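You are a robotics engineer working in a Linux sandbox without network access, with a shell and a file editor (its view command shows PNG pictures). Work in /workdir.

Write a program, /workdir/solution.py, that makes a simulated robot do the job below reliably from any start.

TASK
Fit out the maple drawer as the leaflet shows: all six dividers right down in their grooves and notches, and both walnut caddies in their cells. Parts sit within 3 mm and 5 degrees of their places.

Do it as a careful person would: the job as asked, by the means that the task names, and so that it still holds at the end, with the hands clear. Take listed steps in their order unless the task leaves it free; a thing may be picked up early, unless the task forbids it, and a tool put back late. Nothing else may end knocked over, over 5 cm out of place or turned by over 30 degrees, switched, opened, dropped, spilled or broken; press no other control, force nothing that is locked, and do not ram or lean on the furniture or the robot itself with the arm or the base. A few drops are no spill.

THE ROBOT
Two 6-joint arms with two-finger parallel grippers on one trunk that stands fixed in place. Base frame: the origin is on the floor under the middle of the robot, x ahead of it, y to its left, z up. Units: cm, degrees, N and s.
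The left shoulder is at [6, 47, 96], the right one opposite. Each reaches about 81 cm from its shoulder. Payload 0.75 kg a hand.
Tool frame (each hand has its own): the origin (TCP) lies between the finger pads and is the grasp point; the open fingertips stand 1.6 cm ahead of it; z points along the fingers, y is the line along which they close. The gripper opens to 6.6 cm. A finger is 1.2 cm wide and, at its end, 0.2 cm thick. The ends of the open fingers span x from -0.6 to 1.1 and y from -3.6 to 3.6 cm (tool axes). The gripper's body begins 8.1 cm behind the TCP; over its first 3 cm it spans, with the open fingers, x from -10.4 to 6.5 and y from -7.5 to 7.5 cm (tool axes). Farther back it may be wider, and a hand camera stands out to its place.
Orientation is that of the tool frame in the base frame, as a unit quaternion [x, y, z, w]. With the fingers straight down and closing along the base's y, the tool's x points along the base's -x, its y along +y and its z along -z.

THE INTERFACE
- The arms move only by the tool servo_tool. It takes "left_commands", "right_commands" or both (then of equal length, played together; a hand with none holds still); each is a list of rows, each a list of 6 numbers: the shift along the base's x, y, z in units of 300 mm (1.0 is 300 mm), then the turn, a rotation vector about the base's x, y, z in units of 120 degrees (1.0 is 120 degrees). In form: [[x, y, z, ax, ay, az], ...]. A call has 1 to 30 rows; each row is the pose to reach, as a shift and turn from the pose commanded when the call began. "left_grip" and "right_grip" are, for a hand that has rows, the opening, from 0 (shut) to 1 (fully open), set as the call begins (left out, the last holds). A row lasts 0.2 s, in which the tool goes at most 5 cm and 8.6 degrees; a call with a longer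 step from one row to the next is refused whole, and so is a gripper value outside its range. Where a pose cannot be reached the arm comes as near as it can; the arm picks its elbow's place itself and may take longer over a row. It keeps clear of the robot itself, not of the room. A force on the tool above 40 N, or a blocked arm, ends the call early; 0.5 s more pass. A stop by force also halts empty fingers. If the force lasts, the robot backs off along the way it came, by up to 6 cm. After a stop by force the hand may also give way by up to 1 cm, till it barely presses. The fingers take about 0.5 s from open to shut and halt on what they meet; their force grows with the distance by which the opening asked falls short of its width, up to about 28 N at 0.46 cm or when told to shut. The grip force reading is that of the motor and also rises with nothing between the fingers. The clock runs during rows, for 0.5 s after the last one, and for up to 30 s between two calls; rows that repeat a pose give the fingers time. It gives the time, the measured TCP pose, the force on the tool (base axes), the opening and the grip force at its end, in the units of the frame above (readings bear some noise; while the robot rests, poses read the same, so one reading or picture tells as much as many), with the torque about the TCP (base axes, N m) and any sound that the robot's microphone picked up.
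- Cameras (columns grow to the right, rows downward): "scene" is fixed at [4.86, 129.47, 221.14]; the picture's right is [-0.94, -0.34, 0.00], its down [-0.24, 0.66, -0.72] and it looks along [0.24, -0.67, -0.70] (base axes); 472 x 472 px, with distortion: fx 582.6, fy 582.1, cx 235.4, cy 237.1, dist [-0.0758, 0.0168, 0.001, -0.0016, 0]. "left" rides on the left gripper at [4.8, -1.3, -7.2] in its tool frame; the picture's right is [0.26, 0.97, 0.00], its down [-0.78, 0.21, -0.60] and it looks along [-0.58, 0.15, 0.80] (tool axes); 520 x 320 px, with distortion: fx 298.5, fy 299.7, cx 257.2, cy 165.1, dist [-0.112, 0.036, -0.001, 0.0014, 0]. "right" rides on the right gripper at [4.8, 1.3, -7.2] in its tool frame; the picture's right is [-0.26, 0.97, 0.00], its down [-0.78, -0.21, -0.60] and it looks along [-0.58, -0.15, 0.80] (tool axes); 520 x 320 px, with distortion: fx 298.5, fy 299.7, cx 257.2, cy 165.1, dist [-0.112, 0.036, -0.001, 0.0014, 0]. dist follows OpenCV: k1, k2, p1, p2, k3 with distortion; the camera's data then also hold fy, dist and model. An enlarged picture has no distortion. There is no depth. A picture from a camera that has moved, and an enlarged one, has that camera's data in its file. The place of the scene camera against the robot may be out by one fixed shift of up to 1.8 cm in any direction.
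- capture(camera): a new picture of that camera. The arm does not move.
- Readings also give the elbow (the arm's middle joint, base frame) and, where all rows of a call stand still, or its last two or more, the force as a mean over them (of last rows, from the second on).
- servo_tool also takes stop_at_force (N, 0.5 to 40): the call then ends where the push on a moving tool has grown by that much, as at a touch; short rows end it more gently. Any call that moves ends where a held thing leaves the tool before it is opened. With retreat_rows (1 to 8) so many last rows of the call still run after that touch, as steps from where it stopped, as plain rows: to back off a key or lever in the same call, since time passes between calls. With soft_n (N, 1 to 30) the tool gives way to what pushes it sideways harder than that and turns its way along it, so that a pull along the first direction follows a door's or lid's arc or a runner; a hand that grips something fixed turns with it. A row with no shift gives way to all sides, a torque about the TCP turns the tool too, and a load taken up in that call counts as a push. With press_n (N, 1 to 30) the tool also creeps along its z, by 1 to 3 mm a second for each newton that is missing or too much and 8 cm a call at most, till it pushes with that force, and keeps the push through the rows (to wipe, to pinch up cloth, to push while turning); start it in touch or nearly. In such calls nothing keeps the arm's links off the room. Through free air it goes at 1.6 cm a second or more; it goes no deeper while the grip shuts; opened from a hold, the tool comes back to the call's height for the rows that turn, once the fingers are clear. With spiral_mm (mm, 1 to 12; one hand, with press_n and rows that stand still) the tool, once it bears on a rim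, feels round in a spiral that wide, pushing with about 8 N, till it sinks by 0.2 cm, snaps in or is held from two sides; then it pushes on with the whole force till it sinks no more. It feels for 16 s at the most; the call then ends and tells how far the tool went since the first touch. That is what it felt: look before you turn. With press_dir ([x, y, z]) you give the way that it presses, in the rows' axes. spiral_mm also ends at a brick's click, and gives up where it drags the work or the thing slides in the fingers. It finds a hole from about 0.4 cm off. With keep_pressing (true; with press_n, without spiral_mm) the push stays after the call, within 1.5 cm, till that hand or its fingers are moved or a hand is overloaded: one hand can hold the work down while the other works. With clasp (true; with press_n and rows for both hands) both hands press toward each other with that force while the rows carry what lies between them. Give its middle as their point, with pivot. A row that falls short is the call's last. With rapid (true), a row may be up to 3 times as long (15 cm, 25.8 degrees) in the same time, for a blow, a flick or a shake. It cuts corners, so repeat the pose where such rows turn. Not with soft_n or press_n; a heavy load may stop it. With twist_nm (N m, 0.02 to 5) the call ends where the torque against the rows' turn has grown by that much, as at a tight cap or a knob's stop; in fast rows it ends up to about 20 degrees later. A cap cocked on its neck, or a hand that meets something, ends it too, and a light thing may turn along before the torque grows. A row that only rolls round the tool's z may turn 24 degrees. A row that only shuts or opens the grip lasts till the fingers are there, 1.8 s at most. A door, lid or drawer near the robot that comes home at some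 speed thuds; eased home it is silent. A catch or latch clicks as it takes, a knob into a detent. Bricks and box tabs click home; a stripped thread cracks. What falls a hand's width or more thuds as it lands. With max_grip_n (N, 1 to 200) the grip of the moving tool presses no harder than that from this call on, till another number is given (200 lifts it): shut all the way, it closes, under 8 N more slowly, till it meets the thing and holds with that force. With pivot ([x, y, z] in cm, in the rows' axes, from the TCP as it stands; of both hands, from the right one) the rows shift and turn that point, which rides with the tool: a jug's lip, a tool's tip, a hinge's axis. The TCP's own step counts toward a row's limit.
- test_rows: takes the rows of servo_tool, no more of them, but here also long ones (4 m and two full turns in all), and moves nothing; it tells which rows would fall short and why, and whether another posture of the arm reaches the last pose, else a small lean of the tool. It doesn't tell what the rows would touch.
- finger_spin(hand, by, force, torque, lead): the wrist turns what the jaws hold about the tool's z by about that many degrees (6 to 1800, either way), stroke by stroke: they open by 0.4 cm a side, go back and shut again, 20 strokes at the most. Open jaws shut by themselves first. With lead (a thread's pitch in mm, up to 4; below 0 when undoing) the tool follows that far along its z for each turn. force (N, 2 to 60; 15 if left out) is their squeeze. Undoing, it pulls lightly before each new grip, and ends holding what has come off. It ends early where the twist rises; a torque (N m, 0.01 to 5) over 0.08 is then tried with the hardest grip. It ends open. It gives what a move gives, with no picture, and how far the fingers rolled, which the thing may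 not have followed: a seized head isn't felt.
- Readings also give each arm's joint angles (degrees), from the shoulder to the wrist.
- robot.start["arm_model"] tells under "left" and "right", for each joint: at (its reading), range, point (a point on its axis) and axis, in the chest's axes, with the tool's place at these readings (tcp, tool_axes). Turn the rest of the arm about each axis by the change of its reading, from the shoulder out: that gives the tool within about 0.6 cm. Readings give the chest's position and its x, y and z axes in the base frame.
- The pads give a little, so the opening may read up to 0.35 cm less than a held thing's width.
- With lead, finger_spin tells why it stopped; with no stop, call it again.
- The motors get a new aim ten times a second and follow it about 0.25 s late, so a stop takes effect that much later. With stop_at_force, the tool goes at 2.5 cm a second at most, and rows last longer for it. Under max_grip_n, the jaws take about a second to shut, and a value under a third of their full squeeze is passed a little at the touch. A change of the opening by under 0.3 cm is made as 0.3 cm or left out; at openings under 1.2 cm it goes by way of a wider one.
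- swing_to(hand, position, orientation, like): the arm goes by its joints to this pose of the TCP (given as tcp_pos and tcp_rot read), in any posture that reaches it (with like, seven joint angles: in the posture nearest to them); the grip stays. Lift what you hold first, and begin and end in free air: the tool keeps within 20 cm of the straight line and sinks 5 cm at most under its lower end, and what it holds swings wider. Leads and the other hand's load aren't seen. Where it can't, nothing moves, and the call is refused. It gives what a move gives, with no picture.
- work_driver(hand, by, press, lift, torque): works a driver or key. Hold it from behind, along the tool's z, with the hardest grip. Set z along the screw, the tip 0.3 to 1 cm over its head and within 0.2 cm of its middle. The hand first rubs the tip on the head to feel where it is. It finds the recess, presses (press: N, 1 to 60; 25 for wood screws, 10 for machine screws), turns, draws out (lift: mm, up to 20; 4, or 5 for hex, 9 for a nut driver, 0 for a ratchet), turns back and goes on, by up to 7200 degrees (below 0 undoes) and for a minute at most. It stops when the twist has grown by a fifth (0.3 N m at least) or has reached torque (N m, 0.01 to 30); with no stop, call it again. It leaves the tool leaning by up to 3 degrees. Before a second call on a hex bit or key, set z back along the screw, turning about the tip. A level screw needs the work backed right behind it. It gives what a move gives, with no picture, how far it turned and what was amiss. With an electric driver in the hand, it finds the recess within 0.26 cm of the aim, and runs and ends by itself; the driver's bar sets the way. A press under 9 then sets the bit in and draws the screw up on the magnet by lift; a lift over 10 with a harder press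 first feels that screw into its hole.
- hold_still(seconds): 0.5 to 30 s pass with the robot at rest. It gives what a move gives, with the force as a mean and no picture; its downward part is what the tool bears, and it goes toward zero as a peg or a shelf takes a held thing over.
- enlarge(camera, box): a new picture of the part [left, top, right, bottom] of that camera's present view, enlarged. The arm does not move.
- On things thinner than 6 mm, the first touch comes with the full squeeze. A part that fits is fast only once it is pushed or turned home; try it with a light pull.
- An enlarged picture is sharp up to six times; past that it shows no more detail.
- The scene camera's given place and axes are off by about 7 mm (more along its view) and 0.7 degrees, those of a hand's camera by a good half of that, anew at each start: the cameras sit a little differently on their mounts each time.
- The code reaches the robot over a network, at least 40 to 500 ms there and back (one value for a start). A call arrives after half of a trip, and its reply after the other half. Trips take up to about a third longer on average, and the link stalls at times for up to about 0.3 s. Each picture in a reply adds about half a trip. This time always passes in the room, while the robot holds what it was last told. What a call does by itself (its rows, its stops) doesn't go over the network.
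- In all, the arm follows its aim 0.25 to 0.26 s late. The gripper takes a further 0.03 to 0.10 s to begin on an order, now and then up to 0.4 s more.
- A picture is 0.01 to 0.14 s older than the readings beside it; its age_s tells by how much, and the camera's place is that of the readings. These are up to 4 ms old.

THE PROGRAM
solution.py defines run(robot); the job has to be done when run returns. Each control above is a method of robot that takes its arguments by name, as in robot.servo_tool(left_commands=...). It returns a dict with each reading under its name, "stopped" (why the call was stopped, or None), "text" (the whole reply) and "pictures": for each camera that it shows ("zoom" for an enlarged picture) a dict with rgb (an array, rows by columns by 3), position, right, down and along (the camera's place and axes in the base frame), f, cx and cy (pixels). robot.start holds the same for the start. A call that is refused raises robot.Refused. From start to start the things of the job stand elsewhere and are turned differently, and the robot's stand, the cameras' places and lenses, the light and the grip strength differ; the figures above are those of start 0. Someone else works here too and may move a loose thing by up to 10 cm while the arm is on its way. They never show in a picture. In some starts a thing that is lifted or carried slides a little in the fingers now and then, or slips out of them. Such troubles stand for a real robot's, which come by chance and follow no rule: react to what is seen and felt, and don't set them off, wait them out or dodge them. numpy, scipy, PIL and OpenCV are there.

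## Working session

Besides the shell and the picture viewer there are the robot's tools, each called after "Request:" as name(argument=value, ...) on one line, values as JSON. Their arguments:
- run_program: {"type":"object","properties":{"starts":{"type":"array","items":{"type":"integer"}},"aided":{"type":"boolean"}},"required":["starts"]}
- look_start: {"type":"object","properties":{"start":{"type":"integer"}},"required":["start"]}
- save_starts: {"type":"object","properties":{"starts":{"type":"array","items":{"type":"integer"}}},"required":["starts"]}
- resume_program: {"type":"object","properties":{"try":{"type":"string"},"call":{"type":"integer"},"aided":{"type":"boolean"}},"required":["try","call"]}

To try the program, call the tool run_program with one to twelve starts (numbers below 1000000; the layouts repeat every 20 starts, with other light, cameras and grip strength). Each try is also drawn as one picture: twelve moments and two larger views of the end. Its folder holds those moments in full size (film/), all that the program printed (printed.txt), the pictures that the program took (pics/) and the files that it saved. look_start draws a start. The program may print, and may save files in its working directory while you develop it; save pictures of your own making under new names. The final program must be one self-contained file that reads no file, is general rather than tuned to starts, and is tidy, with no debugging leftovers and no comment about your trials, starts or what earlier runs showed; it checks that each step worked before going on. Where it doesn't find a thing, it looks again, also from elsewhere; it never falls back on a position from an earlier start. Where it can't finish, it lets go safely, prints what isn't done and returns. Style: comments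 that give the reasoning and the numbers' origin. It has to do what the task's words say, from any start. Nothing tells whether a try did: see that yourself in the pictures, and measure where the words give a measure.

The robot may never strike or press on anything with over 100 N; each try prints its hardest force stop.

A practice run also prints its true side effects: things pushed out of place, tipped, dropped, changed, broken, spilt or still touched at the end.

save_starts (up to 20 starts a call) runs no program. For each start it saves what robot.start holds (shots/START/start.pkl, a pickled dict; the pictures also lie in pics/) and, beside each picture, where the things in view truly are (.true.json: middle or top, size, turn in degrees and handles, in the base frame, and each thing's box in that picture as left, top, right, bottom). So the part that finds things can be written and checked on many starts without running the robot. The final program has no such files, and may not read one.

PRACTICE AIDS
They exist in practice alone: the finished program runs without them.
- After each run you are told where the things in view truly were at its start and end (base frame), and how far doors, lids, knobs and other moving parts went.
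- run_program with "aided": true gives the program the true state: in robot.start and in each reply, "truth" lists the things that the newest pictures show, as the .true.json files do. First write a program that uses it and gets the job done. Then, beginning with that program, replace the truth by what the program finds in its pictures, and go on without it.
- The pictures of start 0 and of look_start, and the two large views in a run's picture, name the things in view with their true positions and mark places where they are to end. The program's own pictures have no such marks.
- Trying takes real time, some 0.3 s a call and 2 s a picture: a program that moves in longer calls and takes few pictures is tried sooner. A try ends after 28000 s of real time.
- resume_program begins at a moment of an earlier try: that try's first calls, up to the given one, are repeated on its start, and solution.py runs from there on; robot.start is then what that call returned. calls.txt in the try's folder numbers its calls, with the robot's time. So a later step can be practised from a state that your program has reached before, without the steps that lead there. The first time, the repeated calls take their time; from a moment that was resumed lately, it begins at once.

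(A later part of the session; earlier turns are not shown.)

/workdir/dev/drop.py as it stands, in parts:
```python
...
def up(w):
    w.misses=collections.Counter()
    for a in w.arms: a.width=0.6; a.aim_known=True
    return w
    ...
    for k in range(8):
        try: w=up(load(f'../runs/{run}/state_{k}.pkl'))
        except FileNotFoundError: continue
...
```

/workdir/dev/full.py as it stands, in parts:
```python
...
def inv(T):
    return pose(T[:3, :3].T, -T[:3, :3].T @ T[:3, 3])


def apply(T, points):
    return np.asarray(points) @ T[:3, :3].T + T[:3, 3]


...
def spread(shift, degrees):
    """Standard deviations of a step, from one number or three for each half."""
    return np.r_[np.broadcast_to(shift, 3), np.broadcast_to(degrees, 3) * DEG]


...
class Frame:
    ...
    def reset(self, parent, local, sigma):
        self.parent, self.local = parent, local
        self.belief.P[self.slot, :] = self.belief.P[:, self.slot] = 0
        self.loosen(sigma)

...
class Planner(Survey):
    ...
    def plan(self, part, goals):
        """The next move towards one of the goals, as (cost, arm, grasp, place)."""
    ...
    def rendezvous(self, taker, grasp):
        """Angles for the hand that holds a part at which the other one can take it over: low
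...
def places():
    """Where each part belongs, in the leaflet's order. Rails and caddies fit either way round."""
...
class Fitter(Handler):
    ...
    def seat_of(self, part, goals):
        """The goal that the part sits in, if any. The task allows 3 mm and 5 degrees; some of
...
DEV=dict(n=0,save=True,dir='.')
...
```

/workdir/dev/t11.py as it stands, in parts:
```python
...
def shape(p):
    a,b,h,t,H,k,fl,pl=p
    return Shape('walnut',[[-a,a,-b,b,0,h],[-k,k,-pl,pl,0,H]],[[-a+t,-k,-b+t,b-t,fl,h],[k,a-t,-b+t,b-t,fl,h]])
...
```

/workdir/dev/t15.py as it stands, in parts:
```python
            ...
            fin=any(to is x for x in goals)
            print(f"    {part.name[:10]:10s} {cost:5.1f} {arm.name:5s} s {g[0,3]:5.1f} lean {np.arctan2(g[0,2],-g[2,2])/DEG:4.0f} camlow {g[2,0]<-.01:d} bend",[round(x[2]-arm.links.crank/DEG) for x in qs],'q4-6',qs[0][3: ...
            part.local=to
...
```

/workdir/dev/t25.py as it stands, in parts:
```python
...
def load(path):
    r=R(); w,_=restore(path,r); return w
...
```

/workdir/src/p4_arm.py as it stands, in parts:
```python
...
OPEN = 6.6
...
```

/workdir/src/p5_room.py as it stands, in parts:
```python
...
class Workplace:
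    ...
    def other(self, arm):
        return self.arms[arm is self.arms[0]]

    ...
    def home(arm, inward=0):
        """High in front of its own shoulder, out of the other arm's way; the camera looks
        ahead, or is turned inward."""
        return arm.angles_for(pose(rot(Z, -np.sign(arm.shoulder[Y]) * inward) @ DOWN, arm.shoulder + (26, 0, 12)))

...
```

```bash
cd /workdir/dev; cat > cover.py <<'E'
from drop import *
cases=pickle.load(open(sys.argv[1],'rb')); G=places(); res=[]
only=[int(a) for a in sys.argv[3:]]
for n,(run,k,E) in enumerate(cases):
    if only and n not in only: continue
    if not np.isfinite(E).all() or abs(E[2,3])>15: continue
    w=up(load(f'../runs/{run}/state_{k}.pkl'))
    if k==6: w.parts[6:]=sorted(w.caddies,key=lambda c:w.plan(c,G[6])[0]) if (run,k) not in DEV else [w.caddies[i] for i in DEV[run,k]]; DEV[run,k]=[w.caddies.index(c) for c in w.parts[6:]]
    part=w.parts[k]; part.reset(w.drawer,E,spread(.1,1)); seq=[]; t=time.time()
    for a in w.arms: a.links.q=w.home(a)
    for step_ in range(6):
        if not any(a.held for a in w.arms) and w.seat_of(part,G[k]) is not None: seq.append('seated'); break
        c,*m=w.plan(part,G[k])
        if not m: seq.append('NONE'); break
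        arm,g,place=m
        if w.other(arm).held:
            q=w.rendezvous(arm,g); w.other(arm).held=None
            if q is None: seq.append('NOMEET'); break
        if g.width>OPEN: part.reset(w.drawer,place,spread(.1,1)); seq.append(f'drag{c:.0f}'); continue
        if place is not None:
            done=any(place is x for x in G[k]); seq.append(f"{'in' if done else 'stand'}{c:.0f}")
            if done: break
            part.reset(w.drawer,place,spread(.1,1)); continue
        part.reset(arm.tool,inv(g.pose),np.zeros(6)); arm.held=part; arm.width=g.width; seq.append(f'hold{g.width:.1f}/{c:.0f}')
    else: seq.append('LOOP')
    print(n,run,k,apply(E,part.shape.middle),Rotation.from_matrix(E[:3,:3]).as_euler('xyz',True).round(),*seq,f'{time.time()-t:.0f}s',flush=True); res.append((n,seq))
pickle.dump(res,open(sys.argv[2],'wb'))
E
nohup python3 cover.py /tmp/drops1.pkl /tmp/cover1.pkl > /tmp/cover1.txt 2>&1 &
sleep 45; cat /tmp/cover1.txt
```

```text
0 014_start20 0 [6.08 0.69 6.07] [  1.  11. -83.] in10 3s
1 014_start20 0 [ 7.84 19.06  0.93] [-76.   0.  -1.] NONE 9s
2 014_start20 0 [ 0.01 28.04  2.5 ] [-0.  0.  0.] in12 3s
3 014_start20 0 [-0.11 29.75  2.56] [-55.  -0.  -0.] in15 5s
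4 014_start20 0 [-0.05 28.04  2.5 ] [ 0.  0. -0.] in12 3s
5 014_start20 0 [ 9.   20.09  1.84] [-50.   0.   0.] NONE 7s
6 014_start20 0 [-0.01 28.04  2.5 ] [-0.  0.  0.] in12 3s
   rendezvous 4.443175249519179 2644 [50.33 -3.81 89.34]
7 014_start20 0 [ 9.06 11.96  5.93] [-90. -19.  31.] hold5.0/13 in9 7s
```

Request:
run_program(starts=[2,8,13,18], aided=true)

```text
start 2: the program ran to its end; ended at 1941 s after 1304 calls; force stops 0; side effects: insert stub0 is still touched; picture: runs/017_start2/film.png
truly, at the start (base frame, cm): four-notch divider middle [36.5, 31.0, 77.7], turned 0.0 degrees; long two-notch divider middle [36.5, 36.5, 77.7], turned 0.0 degrees; cross divider middle [36.5, -14.0, 77.7], turned 0.0 degrees; short divider middle [36.5, -25.0, 77.7], turned 0.0 degrees; walnut caddy middle [29.0, 50.1, 78.0], turned 70.0 degrees; cross divider middle [36.5, -19.5, 77.7], turned 0.0 degrees; short divider middle [36.5, -30.5, 77.7], turned 0.0 degrees; walnut caddy middle [41.0, 44.8, 78.0], turned 60.0 degrees; maple drawer middle [36.5, 8.5, 78.4], turned -90.0 degrees; drawer kit board middle [36.5, 8.5, 75.2], turned -90.0 degrees; drawer leaflet middle [69.5, 15.9, 87.3], turned -80.0 degrees
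truly, at the end (base frame, cm): four-notch divider middle [32.4, 8.5, 78.3], turned -90.0 degrees; long two-notch divider middle [42.5, 8.5, 78.3], turned -90.0 degrees; cross divider middle [36.5, 13.6, 78.3], turned 0.0 degrees; short divider middle [29.0, 18.7, 83.5], turned 180.0 degrees; walnut caddy middle [45.8, 18.8, 78.6], turned 90.0 degrees; cross divider middle [36.5, 3.4, 78.3], turned 0.0 degrees; short divider middle [28.9, -1.7, 78.3], turned 0.0 degrees; walnut caddy middle [46.0, -1.9, 78.6], turned -90.0 degrees; maple drawer middle [36.5, 8.5, 78.4], turned -90.0 degrees; drawer kit board middle [36.5, 8.5, 75.2], turned -90.0 degrees; drawer leaflet middle [69.5, 15.9, 87.3], turned -80.0 degrees
5/20 two!:0.61/4 fou:0.62/44 sho:0.77/60 0.1s
  look 723 call 1283 left f273 blur 1 dra!:0.86/5 cro:0.80/38 two!:0.68/5 fou:0.87/15 sho:0.58/53 0.1s
@   27.0 27.0  0.9  0.0 | s  0.5 y  1.3  1.1 d 24.8 24.4 -> s  0.6 y  1.4  1.1 d 25.4 24.0 lean -16.2 [0.8  3.53] [28.8, 18.7, 81.6] -180.0 1 [79.0, 84.2]
@   27.0 27.0  0.9  0.0 | s  0.7 y  1.4  1.1 d 26.3 26.0 ->  lean -16.2 [0.8  3.53] 
@   27.0 27.0  0.9 -0.7 | s -0.0 y  1.5  0.7 d 27.0 26.7 ->  lean -16.2 [0.8  3.53] 
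  look 724 call 1287 right f582 blur 1 dra:0.86/31 cro:0.80/71 fou:0.70/31 sho:0.78/67 0.1s
  look 725 call 1288 scene f2140 blur 0 dra:0.73/27 cro:0.73/86 cro:0.84/30 two!:0.74/5 fou:0.80/24 sho:0.80/53 0.1s
  look 726 call 1289 left f273 blur 1 dra!:0.87/6 cro:0.84/38 two:0.68/10 fou:0.77/13 sho:0.55/52 0.1s
@   43.0 43.0  0.9  0.0 | s  0.2 y  2.2  1.8 d 35.7 35.5 -> s -1.2 y  2.4  1.8 d 37.4 32.0 lean -19.0 [0.85 3.47] [28.9, 18.6, 80.6] -180.0 3 [77.8, 83.4]
  look 727 call 1291 right f571 blur 1 dra:0.85/24 cro:0.78/68 fou:0.69/24 sho:0.76/71 0.1s
  look 728 call 1292 scene f2119 blur 0 dra:0.73/28 cro:0.78/84 cro:0.85/21 two!:0.68/6 fou:0.64/35 sho:0.79/62 0.1s
  look 729 call 1293 left f273 blur 1 dra!:0.87/5 cro:0.76/38 two:0.70/10 fou:0.53/16 sho:0.58/57 0.1s
@   27.0 27.0  0.9  0.0 | s -0.2 y  1.5  1.8 d 26.3 26.0 -> s -0.2 y  1.6  1.8 d 25.8 24.8 lean -19.3 [0.87 3.45] [28.9, 18.7, 81.5] 180.0 1 [78.9, 84.1]
@   27.0 27.0  0.9  0.0 | s -0.4 y  2.0  1.6 d 26.4 26.2 ->  lean -19.3 [0.87 3.45] 
@   27.0 27.0  1.5 -1.0 | s  0.4 y  1.7  0.4 d 27.1 26.7 ->  lean -19.3 [0.87 3.45] 
  look 730 call 1298 right f667 blur 2 dra:0.53/31 cro:0.81/63 fou!:0.41/30 sho:0.68/106 0.5s
  look 731 call 1299 scene f2117 blur 0 dra:0.78/18 cro:0.73/86 two!:0.66/7 fou:0.61/57 sho:0.69/86 0.1s
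  look 732 call 1300 left f273 blur 1 cro:0.69/35 two!:0.56/3 fou:0.85/20 sho:0.65/48 0.1s
@   -5.5 -5.5 -1.7  0.0 | s -0.9 y  0.8  0.4 d -6.0 -6.1 -> s -1.7 y  1.0  0.7 d -5.7 -6.6 lean -19.8 [0.82 3.46] [29.0, 18.6, 84.7] 180.0 1 [82.1, 87.2]
  look 733 call 1302 right f640 blur 1 dra:0.58/30 cro:0.81/66 fou!:0.49/38 sho:0.73/99 0.5s
  look 734 call 1303 scene f2140 blur 0 dra:0.71/20 cro:0.76/86 two!:0.73/5 fou:0.65/59 sho:0.65/75 0.1s
  look 735 call 1304 left f273 blur 1 cro:0.78/37 two!:0.66/5 fou:0.81/18 sho:0.58/52 0.1s
@    5.5  5.5 -1.7  0.0 | s -2.0 y -0.9 -1.0 d  6.0  6.0 -> s -1.9 y -0.7 -0.7 d  4.9  5.1 lean -19.6 [0.82 3.44] [29.0, 18.7, 83.5] 180.0 1 [81.0, 86.1]
CAPPED
real 4631 cpu 232 calls 1304

start 8: the program ran to its end; ended at 1266 s after 740 calls; force stops 0; side effects: none; picture: runs/017_start8/film.png
truly, at the start (base frame, cm): four-notch divider middle [36.5, 26.0, 77.7], turned 0.0 degrees; long two-notch divider middle [36.5, 31.5, 77.7], turned 0.0 degrees; cross divider middle [36.5, -19.0, 77.7], turned 0.0 degrees; short divider middle [36.5, -30.0, 77.7], turned 0.0 degrees; walnut caddy middle [30.3, 44.2, 78.0], turned -125.0 degrees; cross divider middle [36.5, -24.5, 77.7], turned 0.0 degrees; short divider middle [36.5, -35.5, 77.7], turned 0.0 degrees; walnut caddy middle [47.0, 39.8, 78.0], turned -5.0 degrees; maple drawer middle [36.5, 3.5, 78.4], turned -90.0 degrees; drawer kit board middle [36.5, 3.5, 75.2], turned -90.0 degrees; drawer leaflet middle [70.4, -8.3, 87.3], turned -104.0 degrees
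truly, at the end (base frame, cm): four-notch divider middle [32.4, 3.4, 78.3], turned -90.0 degrees; long two-notch divider middle [42.6, 3.4, 78.3], turned -90.0 degrees; cross divider middle [36.5, 8.6, 78.3], turned 0.0 degrees; short divider middle [29.0, 13.6, 78.3], turned 0.0 degrees; walnut caddy middle [45.9, 13.8, 78.6], turned -90.0 degrees; cross divider middle [36.6, -1.6, 78.3], turned 0.0 degrees; short divider middle [29.0, -6.7, 78.3], turned 0.0 degrees; walnut caddy middle [46.0, -6.9, 78.6], turned -90.0 degrees; purple t-shirt middle [53.7, -55.8, 78.4], its own corners (two of the hem, then the upper outer ends) [[54.5, -65.2, 74.3], [51.9, -54.8, 74.2], [66.6, -63.9, 75.2], [47.8, -62.7, 74.1]], the middle of its top edge [56.9, -44.8, 74.5], 12% lying open; polishing cloth middle [54.9, 57.5, 76.6], its own corners [[60.7, 65.1, 74.4], [56.5, 55.5, 74.2], [45.4, 64.9, 74.4], [65.0, 52.7, 75.1]], 21% lying open
 call 715 scene f2696 blur 0 dra:0.76/25 two:0.78/22 fou!:0.21/4 cro:0.71/12 sho!:0.00/2 cad:0.67/44 0.1s
  look 422 call 716 left f273 blur 1 dra:0.75/22 two:0.64/100 cro:0.79/25 cad:0.75/186 0.1s
@@ h   1.0 miss [ 1.5  0.2 -0.6] lean -5.5 [0.39 4.57] [45.9, 13.8, 78.6] -90.0 1 [75.8, 81.5]
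  look 423 call 721 right f784 blur 1 dra!:0.35/41 two:0.74/98 cro:0.70/56 cad:0.78/263 0.6s
  look 424 call 722 scene f2724 blur 0 dra:0.86/26 two:0.78/21 cro:0.86/14 cro!:0.73/1 cad:0.76/136 0.1s
  look 425 call 723 left f273 blur 1 dra:0.75/11 two:0.79/53 cro:0.76/13 cro!:0.87/7 cad:0.74/189 0.1s
   left at [-0.05  0.09 -0.28  0.1   0.45  0.15]
  look 426 call 725 right f273 blur 1 dra:0.65/27 two:0.59/67 fou!:0.41/50 cro:0.54/47 cro:0.53/50 sho!:0.47/24 sho:0.57/39 cad:0.80/39 cad:0.74/42 0.3s
  look 427 call 727 left f273 blur 1 dra:0.76/26 two:0.66/61 fou:0.58/47 cro:0.63/50 cro:0.74/50 sho:0.69/21 sho:0.81/14 cad:0.80/83 cad:0.83/65 0.2s
  look 428 call 730 left f273 blur 1 dra:0.80/45 two:0.80/36 fou:0.82/55 cro:0.69/46 cro:0.67/24 sho:0.77/12 cad:0.85/27 cad:0.77/53 0.1s
   review two-notch divider 3 [ 1.78 -0.17 -1.31  0.91  0.85  1.58]
  look 429 call 735 left f273 blur 1 dra:0.68/41 fou:0.61/57 cro!:0.50/58 cro:0.62/71 sho:0.53/9 cad:0.75/100 cad:0.73/28 0.3s
  look 430 call 737 left f273 blur 1 dra:0.74/20 fou:0.70/40 cro:0.69/51 cro:0.68/37 sho:0.58/30 cad:0.60/86 cad:0.53/93 0.1s
  look 431 call 738 scene f1439 blur 0 dra:0.83/63 fou:0.71/38 cro:0.75/69 cro:0.74/66 sho:0.71/30 sho:0.77/16 cad:0.73/114 cad:0.70/101 0.2s
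   colour 139 [42.44  2.61 78.24] [-0.47 -2.23 90.72]
   colour 141 [42.39  2.61 78.4 ] [  0.75   1.45 -89.63]
   colour 139 [42.39  3.01 78.5 ] [-0.42  0.86 89.45]
   colour 143 [42.44  2.53 78.3 ] [  0.59   1.69 -89.59]
   edges 72 3 of 3 [42.39  3.39 78.37] xyz [179.86   0.01  89.65] [39.  2.  2. 36.  7. 68. 60. 70. 11. 72. 66. 10. 34. 64.  0.  5. 66. 20. 20. 65. 66.]
   truth [42.6, 3.4, 78.3] -90.0 0 [75.8, 80.8] rec 4 drawer [36.3   3.43 75.18]
   review four-notch divider 2 [-1.09  0.32  0.17  0.03  1.    0.03]
   review cross divider 3 [ 0.19 -0.58  0.41 -0.77 -0.14  0.02]
   review cross divider 3 [ 0.92 -0.69 -0.31 -0.63 -0.24  0.2 ]
   review short divider 1 [ 0.81 -1.2  -0.14 -0.3  -0.48  0.18]
   review short divider 3 [-0.07 -0.49 -1.02  0.44 -0.52  0.23]
   review caddy 3 [ 0.58  0.14 -0.07 -0.35  0.26 -0.52]
   review caddy 3 [-0.07  0.33  0.26  0.23  0.04  0.04]
Not in place: two-notch divider.
real 2610 cpu 179 calls 740

start 13: the program ran to its end; ended at 836 s after 605 calls; force stops 0; side effects: none; picture: runs/017_start13/film.png
truly, at the start (base frame, cm): four-notch divider middle [36.5, 36.0, 77.7], turned 0.0 degrees; long two-notch divider middle [36.5, 41.5, 77.7], turned 0.0 degrees; cross divider middle [36.5, -9.0, 77.7], turned 0.0 degrees; short divider middle [36.5, -20.0, 77.7], turned 0.0 degrees; walnut caddy middle [31.0, 55.0, 78.0], turned 160.0 degrees; cross divider middle [36.5, -14.5, 77.7], turned 0.0 degrees; short divider middle [36.5, -25.5, 77.7], turned 0.0 degrees; walnut caddy middle [50.4, 51.8, 78.0], turned 28.0 degrees; maple drawer middle [36.5, 13.5, 78.4], turned -90.0 degrees; drawer kit board middle [36.5, 13.5, 75.2], turned -90.0 degrees; drawer leaflet middle [64.1, 15.1,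 87.3], turned -91.0 degrees
truly, at the end (base frame, cm): four-notch divider middle [32.4, 13.5, 78.3], turned -90.0 degrees; long two-notch divider middle [42.6, 13.5, 78.3], turned -90.0 degrees; cross divider middle [36.5, 18.6, 78.3], turned 0.0 degrees; short divider middle [28.9, 23.7, 78.3], turned 0.0 degrees; walnut caddy middle [45.8, 23.8, 78.6], turned 90.0 degrees; cross divider middle [36.5, 8.4, 78.3], turned 0.0 degrees; short divider middle [28.9, 3.4, 78.3], turned 0.0 degrees; walnut caddy middle [45.8, 3.2, 78.6], turned 91.0 degrees; purple t-shirt middle [53.7, -45.8, 78.4], its own corners (two of the hem, then the upper outer ends) [[54.5, -55.2, 74.3], [51.9, -44.8, 74.2], [66.6, -53.9, 75.2], [47.8, -52.7, 74.1]], the middle of its top edge [56.9, -34.8, 74.5], 12% lying open; polishing cloth middle [54.9, 67.5, 76.6], its own corners [[60.7, 75.1, 74.4], [56.5, 65.5, 74.2], [45.4, 74.9, 74.4], [65.0, 62.7, 75.1]], 21% lying open
7 fou!:0.68/2 cro:0.71/24 cro:0.82/15 sho!:0.63/2 cad:0.83/93 cad:0.72/55 0.1s
  look 321 call 582 left f273 blur 1 dra:0.82/13 two:0.63/62 cro!:0.81/2 cad!:0.49/202 0.2s
@@ h  43.0 miss [-1.5  0.1 -1.1] lean -4.5 [0.61 4.69] [45.7, 23.8, 82.8] 89.0 0 [79.9, 85.6]
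  look 322 call 584 right f646 blur 1 dra:0.65/18 two:0.84/103 cro:0.76/47 cad:0.75/185 0.4s
  look 323 call 585 scene f2918 blur 0 dra:0.70/44 two:0.66/42 fou!:0.68/2 cro:0.76/23 cro:0.82/21 sho!:0.38/4 cad:0.81/106 cad:0.64/41 0.1s
  look 324 call 586 left f273 blur 1 dra:0.83/17 two:0.78/90 cro:0.75/28 cad:0.72/188 0.1s
@@ h  10.0 miss [-0.8  0.4 -0.5] lean -4.6 [0.61 4.63] [45.8, 23.9, 79.5] 90.0 0 [76.7, 82.3]
  look 325 call 588 right f668 blur 1 dra:0.69/20 two:0.84/112 cro:0.79/50 cad:0.75/144 0.3s
  look 326 call 589 scene f2918 blur 0 dra:0.73/49 two:0.66/45 fou!:0.70/2 cro:0.78/23 cro:0.81/21 sho!:0.70/2 cad:0.82/104 cad:0.67/27 0.1s
  look 327 call 590 left f273 blur 1 dra:0.84/25 two:0.78/100 cro:0.73/29 cad:0.75/173 0.1s
@@ h   1.0 miss [-0.7  0.1 -0.2] lean -4.6 [0.58 4.63] [45.8, 23.8, 78.7] 90.0 0 [75.8, 81.5]
  look 328 call 595 right f663 blur 1 dra:0.68/20 two:0.82/111 cro:0.73/48 cad:0.73/200 0.4s
  look 329 call 596 scene f2918 blur 0 dra:0.74/49 two:0.66/45 fou!:0.66/2 cro:0.70/24 cro:0.82/21 sho!:0.77/2 cad:0.82/105 cad:0.65/63 0.2s
  look 330 call 597 left f273 blur 1 dra:0.83/15 two:0.74/56 cro:0.81/16 cro:0.87/10 cad:0.71/182 0.1s
   left at [-0.5  -0.01 -0.71  0.09  0.29 -0.22]
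  look 331 call 599 left f273 blur 1 dra:0.71/24 two:0.71/65 fou:0.58/28 cro:0.73/54 cro:0.77/26 sho:0.54/29 sho!:0.58/3 cad:0.85/71 cad:0.76/94 0.2s
  look 332 call 601 right f273 blur 1 dra:0.74/26 two:0.76/67 fou:0.77/51 cro:0.77/35 cro:0.78/59 sho!:0.69/5 sho:0.84/59 cad:0.81/77 cad:0.67/30 0.2s
  look 333 call 603 right f273 blur 1 dra:0.83/38 two:0.77/52 fou:0.72/39 cro:0.68/51 cro:0.60/42 sho:0.57/29 sho:0.55/27 cad:0.81/58 cad:0.82/37 0.2s
   review two-notch divider 3 [ 0.06  0.49  0.98  0.24 -0.4   0.05]
   review four-notch divider 3 [ 0.06  0.57  0.98 -0.01 -0.08  0.03]
   review cross divider 3 [-0.01 -0.75  1.06 -0.58 -0.06 -0.11]
   review cross divider 3 [ 0.45 -0.8   0.61 -1.15  0.14  0.24]
   review short divider 2 [-0.2  -1.18  1.24 -0.37  0.82 -0.45]
   review short divider 2 [ 0.03  0.32 -0.14 -0.4   0.    0.43]
   review caddy 3 [-0.08  0.18 -0.21 -0.38 -0.25  0.58]
   review caddy 3 [-0.39 -0.41 -0.42 -0.11 -0.24 -0.32]
The drawer is fitted out.
real 1806 cpu 98 calls 605

start 18: the program ran to its end; ended at 1552 s after 741 calls; force stops 0; side effects: none; picture: runs/017_start18/film.png
truly, at the start (base frame, cm): four-notch divider middle [51.5, 21.0, 77.7], turned 0.0 degrees; long two-notch divider middle [51.5, 26.5, 77.7], turned 0.0 degrees; cross divider middle [51.5, -24.0, 77.7], turned 0.0 degrees; short divider middle [51.5, -35.0, 77.7], turned 0.0 degrees; walnut caddy middle [42.8, 35.7, 78.0], turned 60.0 degrees; cross divider middle [51.5, -29.5, 77.7], turned 0.0 degrees; short divider middle [51.5, -40.5, 77.7], turned 0.0 degrees; walnut caddy middle [60.3, 40.0, 78.0], turned 38.0 degrees; maple drawer middle [51.5, -1.5, 78.4], turned -90.0 degrees; drawer kit board middle [51.5, -1.5, 75.2],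 turned -90.0 degrees
truly, at the end (base frame, cm): four-notch divider middle [47.4, -1.4, 78.3], turned -90.0 degrees; long two-notch divider middle [57.5, -1.5, 78.3], turned -90.0 degrees; cross divider middle [51.4, 3.7, 78.3], turned 0.0 degrees; short divider middle [43.9, 8.7, 78.3], turned 0.0 degrees; walnut caddy middle [60.8, -11.7, 78.6], turned 90.0 degrees; cross divider middle [51.4, -6.5, 78.3], turned 0.0 degrees; short divider middle [43.9, -11.7, 78.3], turned 0.0 degrees; walnut caddy middle [60.8, 8.9, 78.6], turned 90.0 degrees
3 [ 0.04  0.65  0.94  0.19 -0.37 -0.05]
   review four-notch divider 2 [ 0.8   0.03  0.07  0.15 -0.54  0.  ]
   review cross divider 3 [-1.02  0.17  0.29  0.1   0.13 -0.02]
   review cross divider 3 [ 0.03 -0.29  0.43 -0.56 -0.19  0.15]
   review short divider 0 [-0.07 -0.07  0.01  0.02  0.   -0.  ]
  look 403 call 731 right f273 blur 1 dra:0.79/47 two:0.77/53 fou:0.57/80 cro:0.74/42 cro:0.62/42 sho:0.72/26 cad:0.72/59 cad:0.77/48 0.2s
  look 404 call 733 left f273 blur 1 dra:0.86/25 two:0.75/25 fou!:0.49/32 cro:0.70/40 cad:0.68/47 0.2s
  look 405 call 734 scene f1276 blur 0 dra:0.77/45 two:0.83/13 fou!:0.41/24 cro:0.62/23 sho:0.51/10 cad:0.76/51 cad:0.67/32 0.2s
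   colour 31 [43.31  7.54 79.  ] [-5.25  3.63 -3.19]
   colour 31 [43.33  7.51 78.84] [-4.85  6.28 -4.39]
   colour 31 [43.35  7.59 79.06] [-5.14  7.69 -4.14]
   colour 31 [43.23  7.53 78.76] [-3.61  2.3  -3.51]
   edges 20 2 of 3 [43.15  7.81 78.93] xyz [179.87   0.92  -2.22] [ 13.  18.  10.  -0.  13.  17.  11. -17.  13.  19.  12. -18.  14.  20.  11. -18.  17.  19.  19.  17.  13.]
   truth [43.9, 8.7, 78.3] 0.0 0 [75.8, 80.8] rec 7 drawer [50.26 -2.66 75.68]
  look 406 call 736 right f273 blur 1 dra:0.63/22 two:0.63/26 fou!:0.50/74 cro:0.58/58 cro:0.55/44 sho:0.56/43 cad:0.83/20 0.3s
   colour 42 [43.09  7.81 79.24] [ 2.62  0.32 -1.67]
   colour 41 [43.23  7.86 79.24] [ 2.02 -0.81 -1.9 ]
   colour 41 [43.16  7.82 79.19] [ 1.36  1.18 -2.45]
   colour 41 [43.12  7.81 79.26] [ 1.46 -0.59 -2.56]
   edges 13 1 of 4 [43.12  7.76 78.87] xyz [-0.65  0.89 -2.07] [11. 10.  9.  7. 12.  9.  9. -9. 10.  6. 12.  1. 11.  6.  7.  7. 10.  9. 13.  8. 12.]
   truth [43.9, 8.7, 78.3] 0.0 0 [75.8, 80.8] rec 8 drawer [50.28 -2.64 75.68]
  look 407 call 738 left f273 blur 1 dra:0.79/21 two:0.68/33 fou:0.67/33 cro:0.82/17 cro!:0.83/4 cad:0.75/32 cad!:0.76/5 0.1s
   colour 42 [43.18  7.67 78.94] [-3.54  3.27 -3.02]
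   colour 41 [43.21  7.57 78.93] [-3.88 -1.95 -2.53]
   colour 42 [43.31  7.55 78.9 ] [-5.05  6.47 -4.25]
   colour 42 [43.11  7.57 78.81] [-3.95  3.03 -2.63]
   edges 17 3 of 5 [43.1   7.8  78.87] xyz [-0.36  0.78 -1.7 ] [13. 14. 14. 12. 17. 12. 13.  7. 17. 10. 13.  7. 15. 12. 15.  4. 12. 13. 13. 10. 11.]
   truth [43.9, 8.7, 78.3] 0.0 0 [75.8, 80.8] rec 9 drawer [50.28 -2.62 75.68]
   review short divider 2 [ 0.06 -1.65  0.25 -1.26 -0.16  0.45]
   review caddy 3 [ 0.16  0.41  0.11 -0.38 -0.28  0.21]
   review caddy 3 [-0.02  0.13  0.08  0.24  0.05 -0.08]
The drawer is fitted out.
real 2989 cpu 180 calls 741
```

```bash
cd /workdir/runs; for s in 2 8 13 18; do echo == $s; grep -v '^  look' 017_start$s/printed.txt | grep -v '^@\|^   colour\|review' | cut -c1-200 | head -70; done
```

```text
== 2
   edges 105 3 of 3 [41.47 44.97 77.43] xyz [ -0.05  -0.2  -29.62] [103.  -8.  -5.  14. 102.  -7.  -6.  12. 105.  -9.  -6.  14. 103.  -3.   2.  10. 105. 104. 104. 102.  15.]
   truth [41.0, 44.8, 78.0] 60.0 0 [75.2, 80.8] rec 1 drawer [37.1   8.66 75.11]
   edges 88 3 of 3 [29.47 50.29 77.48] xyz [  0.52  -0.22 -20.34] [ -53.  -99. -272.  -62. -118.  -58.  -85.  -93.  -50. -128. -104.  -45.  -19. -208. -289.  -52.   88.  -39.  -52.  -41.   43.]
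   truth [29.0, 50.1, 78.0] 70.0 0 [75.2, 80.8] rec 2 drawer [37.1   8.66 75.11]
kit [37.1   8.65 75.1   0.   -0.    0.  ]
checkpoint 0 at call 52
two-notch divider cost 0.0 left [0.4 0.  4. ] [ 0.  0. -1.] 0.6 [6.1 0.  0.6] 52
   opening 0.52 [ 0.78 -0.82 -0.27  0.07 -0.1  -0.08]
   left at [ 0.64  0.18 -0.2  -0.13 -0.32 -0.08]
checkpoint 1 at call 102
four-notch divider cost 0.0 left [0.4 0.  4. ] [ 0.  0. -1.] 0.6 [-4.1  0.   0.6] 102
   opening 0.5 [ 0.28 -0.15  0.5   0.01 -0.02  0.11]
   left at [-0.08 -0.64 -0.11  0.1   0.63 -0.02]
checkpoint 2 at call 167
cross divider cost 7.3 right [-1.12  0.    4.14] [ 0.34  0.   -0.94] 0.6 [1.  0.  0.6] 167
   opening 0.5 [ 0.84  0.74  0.52  0.21 -0.09  0.06]
   left at [1.19 2.49 0.38 0.15 0.45 0.13]
cross divider cost 0.3 left [-0.4   0.    3.97] [ 0.09  0.   -1.  ] 0.6 [0.  5.1 0.6] 206
   opening 0.49 [-0.4   1.16  0.84  0.17  0.12  0.12]
   left at [ 0.48 -0.54 -0.11 -0.01 -0.8  -0.37]
checkpoint 3 at call 256
cross divider cost 0.6 right [-0.36  0.    4.1 ] [ 0.26  0.   -0.97] 0.6 [ 0.  -5.1  0.6] 256
   opening 0.5 [ 0.28 -0.04  0.94  0.    0.07  0.09]
   left at [-0.11  0.05  0.23  0.13  0.01  0.1 ]
checkpoint 4 at call 304
short divider cost 8.5 right [-0.37  0.    4.14] [ 0.34  0.   -0.94] 0.6 [1.  0.  0.6] 304
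   opening 0.49 [ 1.85 -0.1   1.69 -0.09 -0.33  0.07]
   left at [ 0.49  1.58  0.08 -0.13  0.12  0.09]
short divider cost 0.1 left [0.4 0.  4. ] [ 0.  0. -1.] 0.6 [-7.6 10.2  0.6] 346
   opening 0.5 [-0.49  0.62 -0.55  0.1   0.18 -0.14]
   left at [-0.22 -1.95  0.15 -0.99  0.46  0.36]
checkpoint 5 at call 390
short divider cost 1.6 right [0.4 0.  4. ] [ 0.  0. -1.] 0.6 [ -7.6 -10.2   0.6] 390
   opening 0.49 [ 0.54  0.18  1.02  0.16 -0.29  0.24]
   left at [-0.01 -0.35  0.31 -0.21  0.58 -0.28]
checkpoint 6 at call 444
caddy cost 2.1 left [-0.4  0.   4.4] [-0.5   0.   -0.87] 0.8 [  9.35 -10.35   0.6 ] 444
   opening 0.68 [ 0.18 -0.47  0.04 -0.1  -0.04 -0.03]
   left at [ 1.49  0.2  -0.21  0.39  0.09 -0.2 ]
checkpoint 7 at call 511
caddy cost 0.1 left [0.4  0.   4.57] [-0.09  0.   -1.  ] 0.8 [ 9.35 10.35  0.6 ] 511
   opening 0.68 [ 0.07  0.11  1.24 -0.09 -0.17  0.36]
   left at [ 0.6   0.19 -0.48  0.05  0.2  -0.12]
   edges 55 3 of 3 [43.22  8.57 78.28] xyz [-0.35 -0.14 90.3 ] [ 31.  24.  41.  26.  31. -21. -22.  27.  48.  40.  39.  24.   7.  34.  30.  -7.  55.  46.  52.  51.  35.]
   truth [42.6, 8.5, 78.3] -90.0 0 [75.8, 80.8] rec 3 drawer [37.13  8.54 75.17]
   edges 38 3 of 3 [33.08  8.5  78.27] xyz [-0.26 -0.37 90.4 ] [31. 29. 35. 30. 30. 24. 29. 32. 34. 33. 29. 31. 31. 30. 29. 38. 26. 35. 32. 32. 32.]
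   truth [32.4, 8.5, 78.3] -90.0 0 [75.8, 80.8] rec 4 drawer [37.13  8.56 75.16]
   edges 1 3 of 3 [29.41 18.33 78.44] xyz [174.39   0.72   0.5 ] [  -6.   -8.   -5.   -1. -274. -244.  -83. -260.  -10.   -2.   -6.   -4.   -6.   -0.   -5.   -9.   -1.    1.    1.   -6.   -7.]
   truth [28.9, 18.6, 78.3] 0.0 0 [75.8, 80.8] rec 5 drawer [37.13  8.56 75.17]
short divider cost 18.2 left [-1.   0.   0.6] [0. 0. 1.] 0.6 None 591
   opening 0.5 [-0.35  0.5   0.97 -0.01  0.01 -0.14]
short divider cost 7.6 right [1.11 0.   4.17] [ 0.42  0.   -0.91] 0.6 [1.  0.  0.6] 604
   rendezvous 7.047983695589284 4067 [ 30.83  19.34 100.93]
   opening 0.5 [-0.43 -0.46 -1.2  -0.23 -0.12  0.02]
   left at [ 1.27  0.01 -0.47 -0.87 -0.02 -0.21]
short divider cost 0.0 left [0.4 0.  4. ] [ 0.  0. -1.] 0.6 [-7.6 10.2  0.6] 645
   opening 0.5 [-0.13 -0.92 -0.02 -0.1  -0.03  0.07]
The left arm: stopped in row 9 (left hand): the force on the tool changed by as much as was asked; the commanded pose now lies on the row's line, as far along as the tool got
The left arm: stopped in row 8 (left hand): the force on the tool changed by as much as was asked; the commanded pose now lies on the row's line, as far along as the tool got
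The left arm: stopped in row 7 (left hand): the force on the tool changed by as much as was asked; the commanded pose now lies on the row's line, as far along as the tool got
The left arm: stopped in row 10 (left hand): the force on the tool changed by as much as was asked; the commanded pose now lies on the row's line, as far along as the tool got
The left arm: stopped in row 7 (left hand): the force on the tool changed by as much as was asked; the commanded pose now lies on the row's line, as far along as the tool got
The left arm: stopped in row 9 (left hand): the force on the tool changed by as much as was asked; the commanded pose now lies on the row's line, as far along as the tool got
The left arm: stopped in row 10 (left hand): the force on the tool changed by as much as was asked; the commanded pose now lies on the row's line, as far along as the tool got
The left arm: stopped in row 9 (left hand): the force on the tool changed by as much as was asked; the commanded pose now lies on the row's line, as far along as the tool got
Trying again: the short divider does not go in.
   edges 45 3 of 3 [28.53 21.44 79.12] xyz [-178.34   19.93 -176.58] [34. 45. 44. 32. 34. 37. 34. 42. 34. 38. 34. 43. 34. 44. 34. 33. 39. 45. 36. 41. 41.]
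   truth [29.4, 18.6, 79.9] 0.0 159 [75.8, 84.0] rec 6 drawer [36.2  11.74 74.27]
short divider cost 18.5 left [-1.9  0.   0.6] [0. 0. 1.] 0.6 None 1043
   opening 0.49 [-0.45  1.34 -0.11  0.22  0.05  0.17]
== 8
   edges 116 3 of 3 [30.52 44.04 77.46] xyz [  0.    -0.64 -35.39] [115. -36. -15.  22. 116. -39. -18. -31. 115. -31. -13. -24. 116. -42. -18.  17. 115. 115. 115. 115.  14.]
   truth [30.3, 44.2, 78.0] -125.0 0 [75.2, 80.8] rec 1 drawer [36.65  3.26 75.14]
   edges 138 3 of 3 [47.22 39.58 77.46] xyz [  0.56  -0.56 -95.01] [137.   3.   8.   6. 138. -29.   6. -36. 138. -27.  10. -37. 138.   2.  12.   4. 132. 133. 131. 133.  -1.]
   truth [47.0, 39.8, 78.0] -5.0 0 [75.2, 80.8] rec 2 drawer [36.65  3.26 75.14]
kit [36.65  3.24 75.12  0.    0.   -0.  ]
checkpoint 0 at call 50
two-notch divider cost 0.1 left [-0.35  0.    4.  ] [ 0.  0. -1.] 0.6 [6.1 0.  0.6] 50
   opening 0.51 [ 1.42 -0.02  0.74  0.01 -0.16  0.13]
   left at [-0.02  0.62 -0.19  0.19  0.21  0.03]
checkpoint 1 at call 97
four-notch divider cost 0.0 left [0.4 0.  4. ] [ 0.  0. -1.] 0.6 [-4.1  0.   0.6] 97
   opening 0.51 [ 1.73 -0.82  0.46  0.01 -0.1  -0.07]
   left at [ 0.22 -0.3   0.08 -0.02  0.46  0.07]
checkpoint 2 at call 167
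cross divider cost 4.5 right [0.33 0.   4.23] [ 0.57  0.   -0.82] 0.6 [0.  5.1 0.6] 167
   opening 0.51 [ 0.75  0.9   0.66  0.04  0.05 -0.12]
   left at [-0.09 -0.04  0.24 -0.29 -0.49  0.5 ]
checkpoint 3 at call 248
cross divider cost 0.0 right [0.4 0.  4. ] [ 0.  0. -1.] 0.6 [ 0.  -5.1  0.6] 248
   opening 0.48 [-0.54  0.64  0.83  0.04  0.3  -0.17]
   left at [ 1.34 -1.01 -0.26 -0.83  0.05 -0.13]
checkpoint 4 at call 306
short divider cost 6.9 right [-1.1   0.    4.03] [ 0.09  0.   -1.  ] 0.6 [1.  0.  0.6] 306
   opening 0.48 [ 1.56  0.91  1.46 -0.01 -0.17  0.09]
   left at [-1.19 -0.9  -0.09 -0.36 -0.43  0.06]
short divider cost 0.1 left [0.4 0.  4. ] [ 0.  0. -1.] 0.6 [-7.6 10.2  0.6] 337
   opening 0.48 [ 0.01 -0.35  1.34 -0.06 -0.02 -0.08]
   left at [ 0.   -0.65  0.5  -0.07  0.54 -0.4 ]
checkpoint 5 at call 393
short divider cost 1.6 right [0.4 0.  4. ] [ 0.  0. -1.] 0.6 [ -7.6 -10.2   0.6] 393
   opening 0.51 [-0.45  0.31  0.14  0.25  0.05 -0.17]
   left at [ 0.64 -0.38  0.31 -0.87  0.01  0.38]
checkpoint 6 at call 448
caddy cost 6.3 left [0.4  0.   4.63] [ 0.09  0.   -1.  ] 0.8 [-4.1 -5.1  5.6] 448
Trying again: the caddy is not where it was.
   edges 86 3 of 3 [40.61 39.52 77.17] xyz [  0.31  -0.14 -95.26] [ 83. -46.  24. -31.  86. -30.  16. -72.  85. -66.  25. -26.  85. -80.  24. -25.  86.  85.  85.  85.  23.]
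   truth [40.8, 39.6, 78.0] -5.0 0 [75.2, 80.8] rec 3 drawer [36.23  3.4  75.19]
caddy cost 6.2 left [0.4  0.   4.63] [ 0.09  0.   -1.  ] 0.8 [-4.1 -5.1  5.6] 458
   opening 0.69 [-0.12 -0.67  0.36 -0.03  0.12  0.09]
   left at [ 1.37  0.92  0.02 -0.05 -0.05 -0.62]
caddy cost 0.0 right [-0.4   0.    4.63] [-0.09  0.   -1.  ] 0.8 [  9.35 -10.35   0.6 ] 606
   opening 0.69 [ 0.84  0.71 -0.2   0.04 -0.06  0.04]
   left at [ 0.42  0.34 -0.15 -0.01  0.22 -0.36]
checkpoint 7 at call 665
caddy cost 0.1 left [0.4  0.   4.57] [-0.09  0.   -1.  ] 0.8 [ 9.35 10.35  0.6 ] 665
   opening 0.69 [ 0.2  -0.37  0.3  -0.01 -0.17 -0.25]
   left at [-0.05  0.09 -0.28  0.1   0.45  0.15]
   edges 72 3 of 3 [42.39  3.39 78.37] xyz [179.86   0.01  89.65] [39.  2.  2. 36.  7. 68. 60. 70. 11. 72. 66. 10. 34. 64.  0.  5. 66. 20. 20. 65. 66.]
   truth [42.6, 3.4, 78.3] -90.0 0 [75.8, 80.8] rec 4 drawer [36.3   3.43 75.18]
Not in place: two-notch divider.
real 2610 cpu 179 calls 740
== 13
   edges 94 3 of 3 [50.73 52.1  77.47] xyz [  0.22  -0.25 -61.9 ] [ 92. -37. -20. -39.  87. -38. -22. -38.  92. -37. -20. -43.  92. -41. -17. -43.  94.  92.  93.  91. -18.]
   truth [50.4, 51.8, 78.0] 28.0 0 [75.2, 80.8] rec 1 drawer [37.03 13.65 75.2 ]
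   edges 151 3 of 3 [31.23 55.12 77.51] xyz [ 0.2   0.83 70.84] [148.  -8.  20. -25. 148.  -9.  18. -27. 151.  -4.  19. -26. 130.  -7.  -1. -25. 149. 150. 150. 149.  20.]
   truth [31.0, 55.0, 78.0] 160.0 0 [75.2, 80.8] rec 2 drawer [37.03 13.65 75.2 ]
kit [37.03 13.65 75.19  0.   -0.    0.01]
checkpoint 0 at call 51
two-notch divider cost 0.0 left [0.4  0.   3.97] [-0.09  0.   -1.  ] 0.6 [6.1 0.  0.6] 51
   opening 0.5 [ 0.73  0.38  1.3  -0.11 -0.06 -0.31]
   left at [ 0.73 -0.42  0.03  0.03 -0.24  0.05]
checkpoint 1 at call 97
four-notch divider cost 0.0 left [0.4 0.  4. ] [ 0.  0. -1.] 0.6 [-4.1  0.   0.6] 97
   opening 0.5 [ 1.27 -0.78  1.26 -0.1  -0.27  0.27]
   left at [-0.44  0.56 -0.25  0.08  0.38  0.  ]
checkpoint 2 at call 145
cross divider cost 5.3 left [-6.4  0.   4.2] [ 0.5   0.   -0.87] 0.6 [0.  5.1 0.6] 145
   opening 0.52 [ 0.19 -0.49  1.74  0.16 -0.02  0.14]
The left arm: stopped in row 10 (left hand): the force on the tool changed by as much as was asked; the commanded pose now lies on the row's line, as far along as the tool got
   left at [ 0.67 -0.21  0.49  0.23 -0.21 -0.24]
checkpoint 3 at call 285
cross divider cost 4.4 right [-6.39  0.    4.17] [ 0.42  0.   -0.91] 0.6 [ 0.  -5.1  0.6] 285
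   opening 0.52 [ 0.48  1.63 -1.37  0.18  0.37  0.01]
   left at [-0.57  0.55  0.41  0.08 -0.04 -0.33]
checkpoint 4 at call 334
short divider cost 9.7 right [0.33 0.   4.23] [ 0.57  0.   -0.82] 0.6 [1.  0.  0.6] 334
   opening 0.52 [ 1.49  1.04 -0.11  0.09 -0.19  0.01]
   left at [-0.66 -0.57  0.2  -0.32 -0.27  0.06]
short divider cost 0.0 left [0.4 0.  4. ] [ 0.  0. -1.] 0.6 [-7.6 10.2  0.6] 366
   opening 0.52 [-0.5   0.84  0.21  0.18  0.11  0.05]
   left at [ 0.1  -1.36  0.01 -0.98  0.3  -0.02]
checkpoint 5 at call 422
short divider cost 1.5 right [0.4 0.  4. ] [ 0.  0. -1.] 0.6 [ -7.6 -10.2   0.6] 422
   opening 0.52 [-1.57  0.67 -0.34  0.07  0.11  0.26]
   left at [-0.32  0.42  0.1  -0.16  0.33  0.16]
checkpoint 6 at call 464
caddy cost 0.4 left [0.39 0.   4.7 ] [ 0.26  0.   -0.97] 0.8 [  9.35 -10.35   0.6 ] 464
   opening 0.7 [-1.45 -0.24  0.68 -0.11  0.12  0.  ]
   left at [ 0.29  0.63 -0.39  0.3  -0.9   0.45]
checkpoint 7 at call 547
caddy cost 0.0 left [0.4  0.   4.57] [-0.09  0.   -1.  ] 0.8 [ 9.35 10.35  0.6 ] 547
   opening 0.7 [ 2.56  0.75  1.1   0.08 -0.34 -0.19]
   left at [-0.5  -0.01 -0.71  0.09  0.29 -0.22]
The drawer is fitted out.
real 1806 cpu 98 calls 605
== 18
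   edges 127 3 of 3 [43.04 34.51 77.45] xyz [ -0.79  -0.01 -30.87] [127. -37. -11. -12. 103. -26. -15. -30. 104. -22.  -8. -25. 127. -37. -11. -38. 126. 126. 108. 108. -17.]
   truth [42.8, 35.7, 78.0] 60.0 0 [75.2, 80.8] rec 1 drawer [51.38 -2.84 75.14]
   edges 108 3 of 3 [60.63 38.64 77.4 ] xyz [ -0.32  -0.1  -52.89] [103. -20. -12. -27. 101. -22. -12. -28. 104. -20. -24. -23. 105. -23.  -3. -24. 108. 107. 108. 108. -19.]
   truth [60.3, 40.0, 78.0] 38.0 0 [75.2, 80.8] rec 2 drawer [51.38 -2.84 75.14]
kit [51.36 -2.86 75.12 -0.   -0.   -0.01]
checkpoint 0 at call 55
two-notch divider cost 12.4 left [-9.47  0.    4.28] [ 0.71  0.   -0.71] 0.6 [6.1 0.  0.6] 55
   opening 0.52 [ 0.16  0.07  0.1  -0.12  0.25  0.26]
   left at [-0.06  0.1  -0.18 -0.11  0.07 -0.03]
checkpoint 1 at call 107
four-notch divider cost 1.6 left [-1.89  0.    4.17] [ 0.42  0.   -0.91] 0.6 [-4.1  0.   0.6] 107
   opening 0.52 [ 0.86  0.62  1.38  0.16 -0.17  0.05]
   left at [-0.68  0.28 -0.23  0.24  0.6   0.1 ]
checkpoint 2 at call 162
cross divider cost 7.4 right [-7.11  0.    3.83] [ 0.42  0.   -0.91] 0.6 [0.  5.1 0.6] 162
   opening 0.5 [ 1.75  0.52  1.71  0.03 -0.29 -0.09]
   left at [-0.74 -0.55 -0.13 -0.7   0.05  0.01]
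checkpoint 3 at call 209
cross divider cost 0.5 right [-0.36  0.    4.1 ] [ 0.26  0.   -0.97] 0.6 [ 0.  -5.1  0.6] 209
   opening 0.5 [-1.04  0.19 -0.08 -0.03  0.2   0.12]
   left at [ 0.06  0.34  0.37 -0.21 -0.05  0.01]
checkpoint 4 at call 256
short divider cost 11.0 right [0.39 0.   3.9 ] [-0.26  0.   -0.97] 0.6 [-8.2  0.   0.6] 256
   opening 0.52 [ 0.54 -0.4  -0.74  0.14 -0.18 -0.14]
   left at [-1.66 -0.68 -0.56 -1.21  0.9   0.34]
short divider cost 1.2 left [1.13 0.   4.14] [ 0.34  0.   -0.94] 0.6 [-7.6 10.2  0.6] 286
   opening 0.5 [ 1.02 -0.97 -0.73 -0.22 -0.14 -0.  ]
   left at [0.02 0.64 0.11 0.42 0.16 0.35]
checkpoint 5 at call 334
short divider cost 1.7 right [0.4 0.  4. ] [ 0.  0. -1.] 0.6 [ -7.6 -10.2   0.6] 334
   opening 0.52 [ 0.06 -0.2  -0.25  0.02 -0.03 -0.11]
   left at [ 5.01  1.55 -4.97  1.02  0.16  0.12]
short divider cost 0.1 right [0.4 0.  4. ] [ 0.  0. -1.] 0.6 [ -7.6 -10.2   0.6] 404
   opening 0.52 [-0.65 -0.62 -0.55 -0.03  0.27  0.02]
   left at [ 0.29 -0.14  0.81 -0.13 -0.15  0.06]
checkpoint 6 at call 449
caddy cost 9.2 left [0.36 0.   4.43] [-0.42  0.   -0.91] 0.8 [-4.1  5.1  5.6] 449
   opening 0.7 [ 0.98 -0.45 -0.9  -0.05 -0.29  0.06]
   left at [ 0.11  0.   -0.11 -0.19 -0.22  0.06]
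caddy cost 2.0 right [0.33 0.   4.83] [ 0.57  0.   -0.82] 0.8 [  9.35 -10.35   0.6 ] 479
Trying again: the caddy is not where it was.
   edges 103 3 of 3 [46.65  2.29 83.38] xyz [ 0.3  -0.31 78.33] [101. -23.  -3. -10. 101. -17.  -4. -12. 102. -13.  -5. -20. 102. -15.  -5. -17. 103. 102.  98.  99.  -2.]
   truth [47.3, 3.7, 83.6] 170.0 0 [80.8, 86.4] rec 3 drawer [50.54 -2.96 75.41]
caddy cost 2.0 right [0.33 0.   4.83] [ 0.57  0.   -0.82] 0.8 [  9.35 -10.35   0.6 ] 488
Trying again: the caddy is not where it was.
   edges 113 3 of 3 [46.61  2.26 83.34] xyz [ 0.21 -0.01 78.28] [111. -47.   2. -21. 112. -46.   1. -14. 113. -40.   3. -14. 110. -46.   1. -17. 110. 111. 111. 111.   4.]
   truth [47.3, 3.7, 83.6] 170.0 0 [80.8, 86.4] rec 4 drawer [50.49 -2.97 75.42]
caddy cost 2.1 right [0.33 0.   4.83] [ 0.57  0.   -0.82] 0.8 [  9.35 -10.35   0.6 ] 497
Trying again: the caddy is not where it was.
   edges 86 3 of 3 [46.57  2.24 83.36] xyz [  -0.43    0.08 -101.86] [-76. -57. -52. -57.  79. -25.  -7. -25.  85.  -9.  -0. -16.  82. -21.  -2. -19.  86.  85.  85.  -1.  -5.]
   truth [47.3, 3.7, 83.6] 170.0 0 [80.8, 86.4] rec 5 drawer [50.45 -3.01 75.43]
caddy cost 2.1 right [-0.33  0.    4.83] [-0.57  0.   -0.82] 0.8 [  9.35 -10.35   0.6 ] 506
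Trying again: the caddy is not where it was.
   edges 92 3 of 3 [46.55  2.22 83.36] xyz [ 0.4  -0.09 78.16] [ 92. -45. -26. -51.  87. -48. -21. -50.  88. -49. -13. -34.  87. -47. -15. -37.  89.  91.  92.  92.  -9.]
   truth [47.3, 3.7, 83.6] 170.0 0 [80.8, 86.4] rec 6 drawer [50.44 -3.01 75.43]
caddy cost 2.1 right [0.33 0.   4.83] [ 0.57  0.   -0.82] 0.8 [  9.35 -10.35   0.6 ] 516
   opening 0.7 [-0.5  -0.04  0.38  0.06 -0.1  -0.11]
   left at [ 0.32  0.36 -0.63 -0.37 -0.28 -0.11]
checkpoint 7 at call 577
caddy cost 10.2 left [-0.37  0.    4.74] [ 0.34  0.   -0.94] 0.8 [-4.1  5.1  5.6] 577
   opening 0.7 [-0.24  0.39 -0.71 -0.08  0.15  0.03]
   left at [ 1.97 -0.08 -0.19 -0.06  0.13 -0.21]
caddy cost 3.8 left [0.31 0.   4.86] [ 0.64  0.   -0.77] 0.8 [ 9.35 10.35  0.6 ] 643
   opening 0.7 [-0.01 -0.76  0.79 -0.2  -0.16  0.32]
   left at [ 0.03  0.42 -0.28  0.06 -0.18 -0.25]
   edges 20 2 of 3 [43.15  7.81 78.93] xyz [179.87   0.92  -2.22] [ 13.  18.  10.  -0.  13.  17.  11. -17.  13.  19.  12. -18.  14.  20.  11. -18.  17.  19.  19.  17.  13.]
   truth [43.9, 8.7, 78.3] 0.0 0 [75.8, 80.8] rec 7 drawer [50.26 -2.66 75.68]
   edges 13 1 of 4 [43.12  7.76 78.87] xyz [-0.65  0.89 -2.07] [11. 10.  9.  7. 12.  9.  9. -9. 10.  6. 12.  1. 11.  6.  7.  7. 10.  9. 13.  8. 12.]
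   truth [43.9, 8.7, 78.3] 0.0 0 [75.8, 80.8] rec 8 drawer [50.28 -2.64 75.68]
   edges 17 3 of 5 [43.1   7.8  78.87] xyz [-0.36  0.78 -1.7 ] [13. 14. 14. 12. 17. 12. 13.  7. 17. 10. 13.  7. 15. 12. 15.  4. 12. 13. 13. 10. 11.]
```

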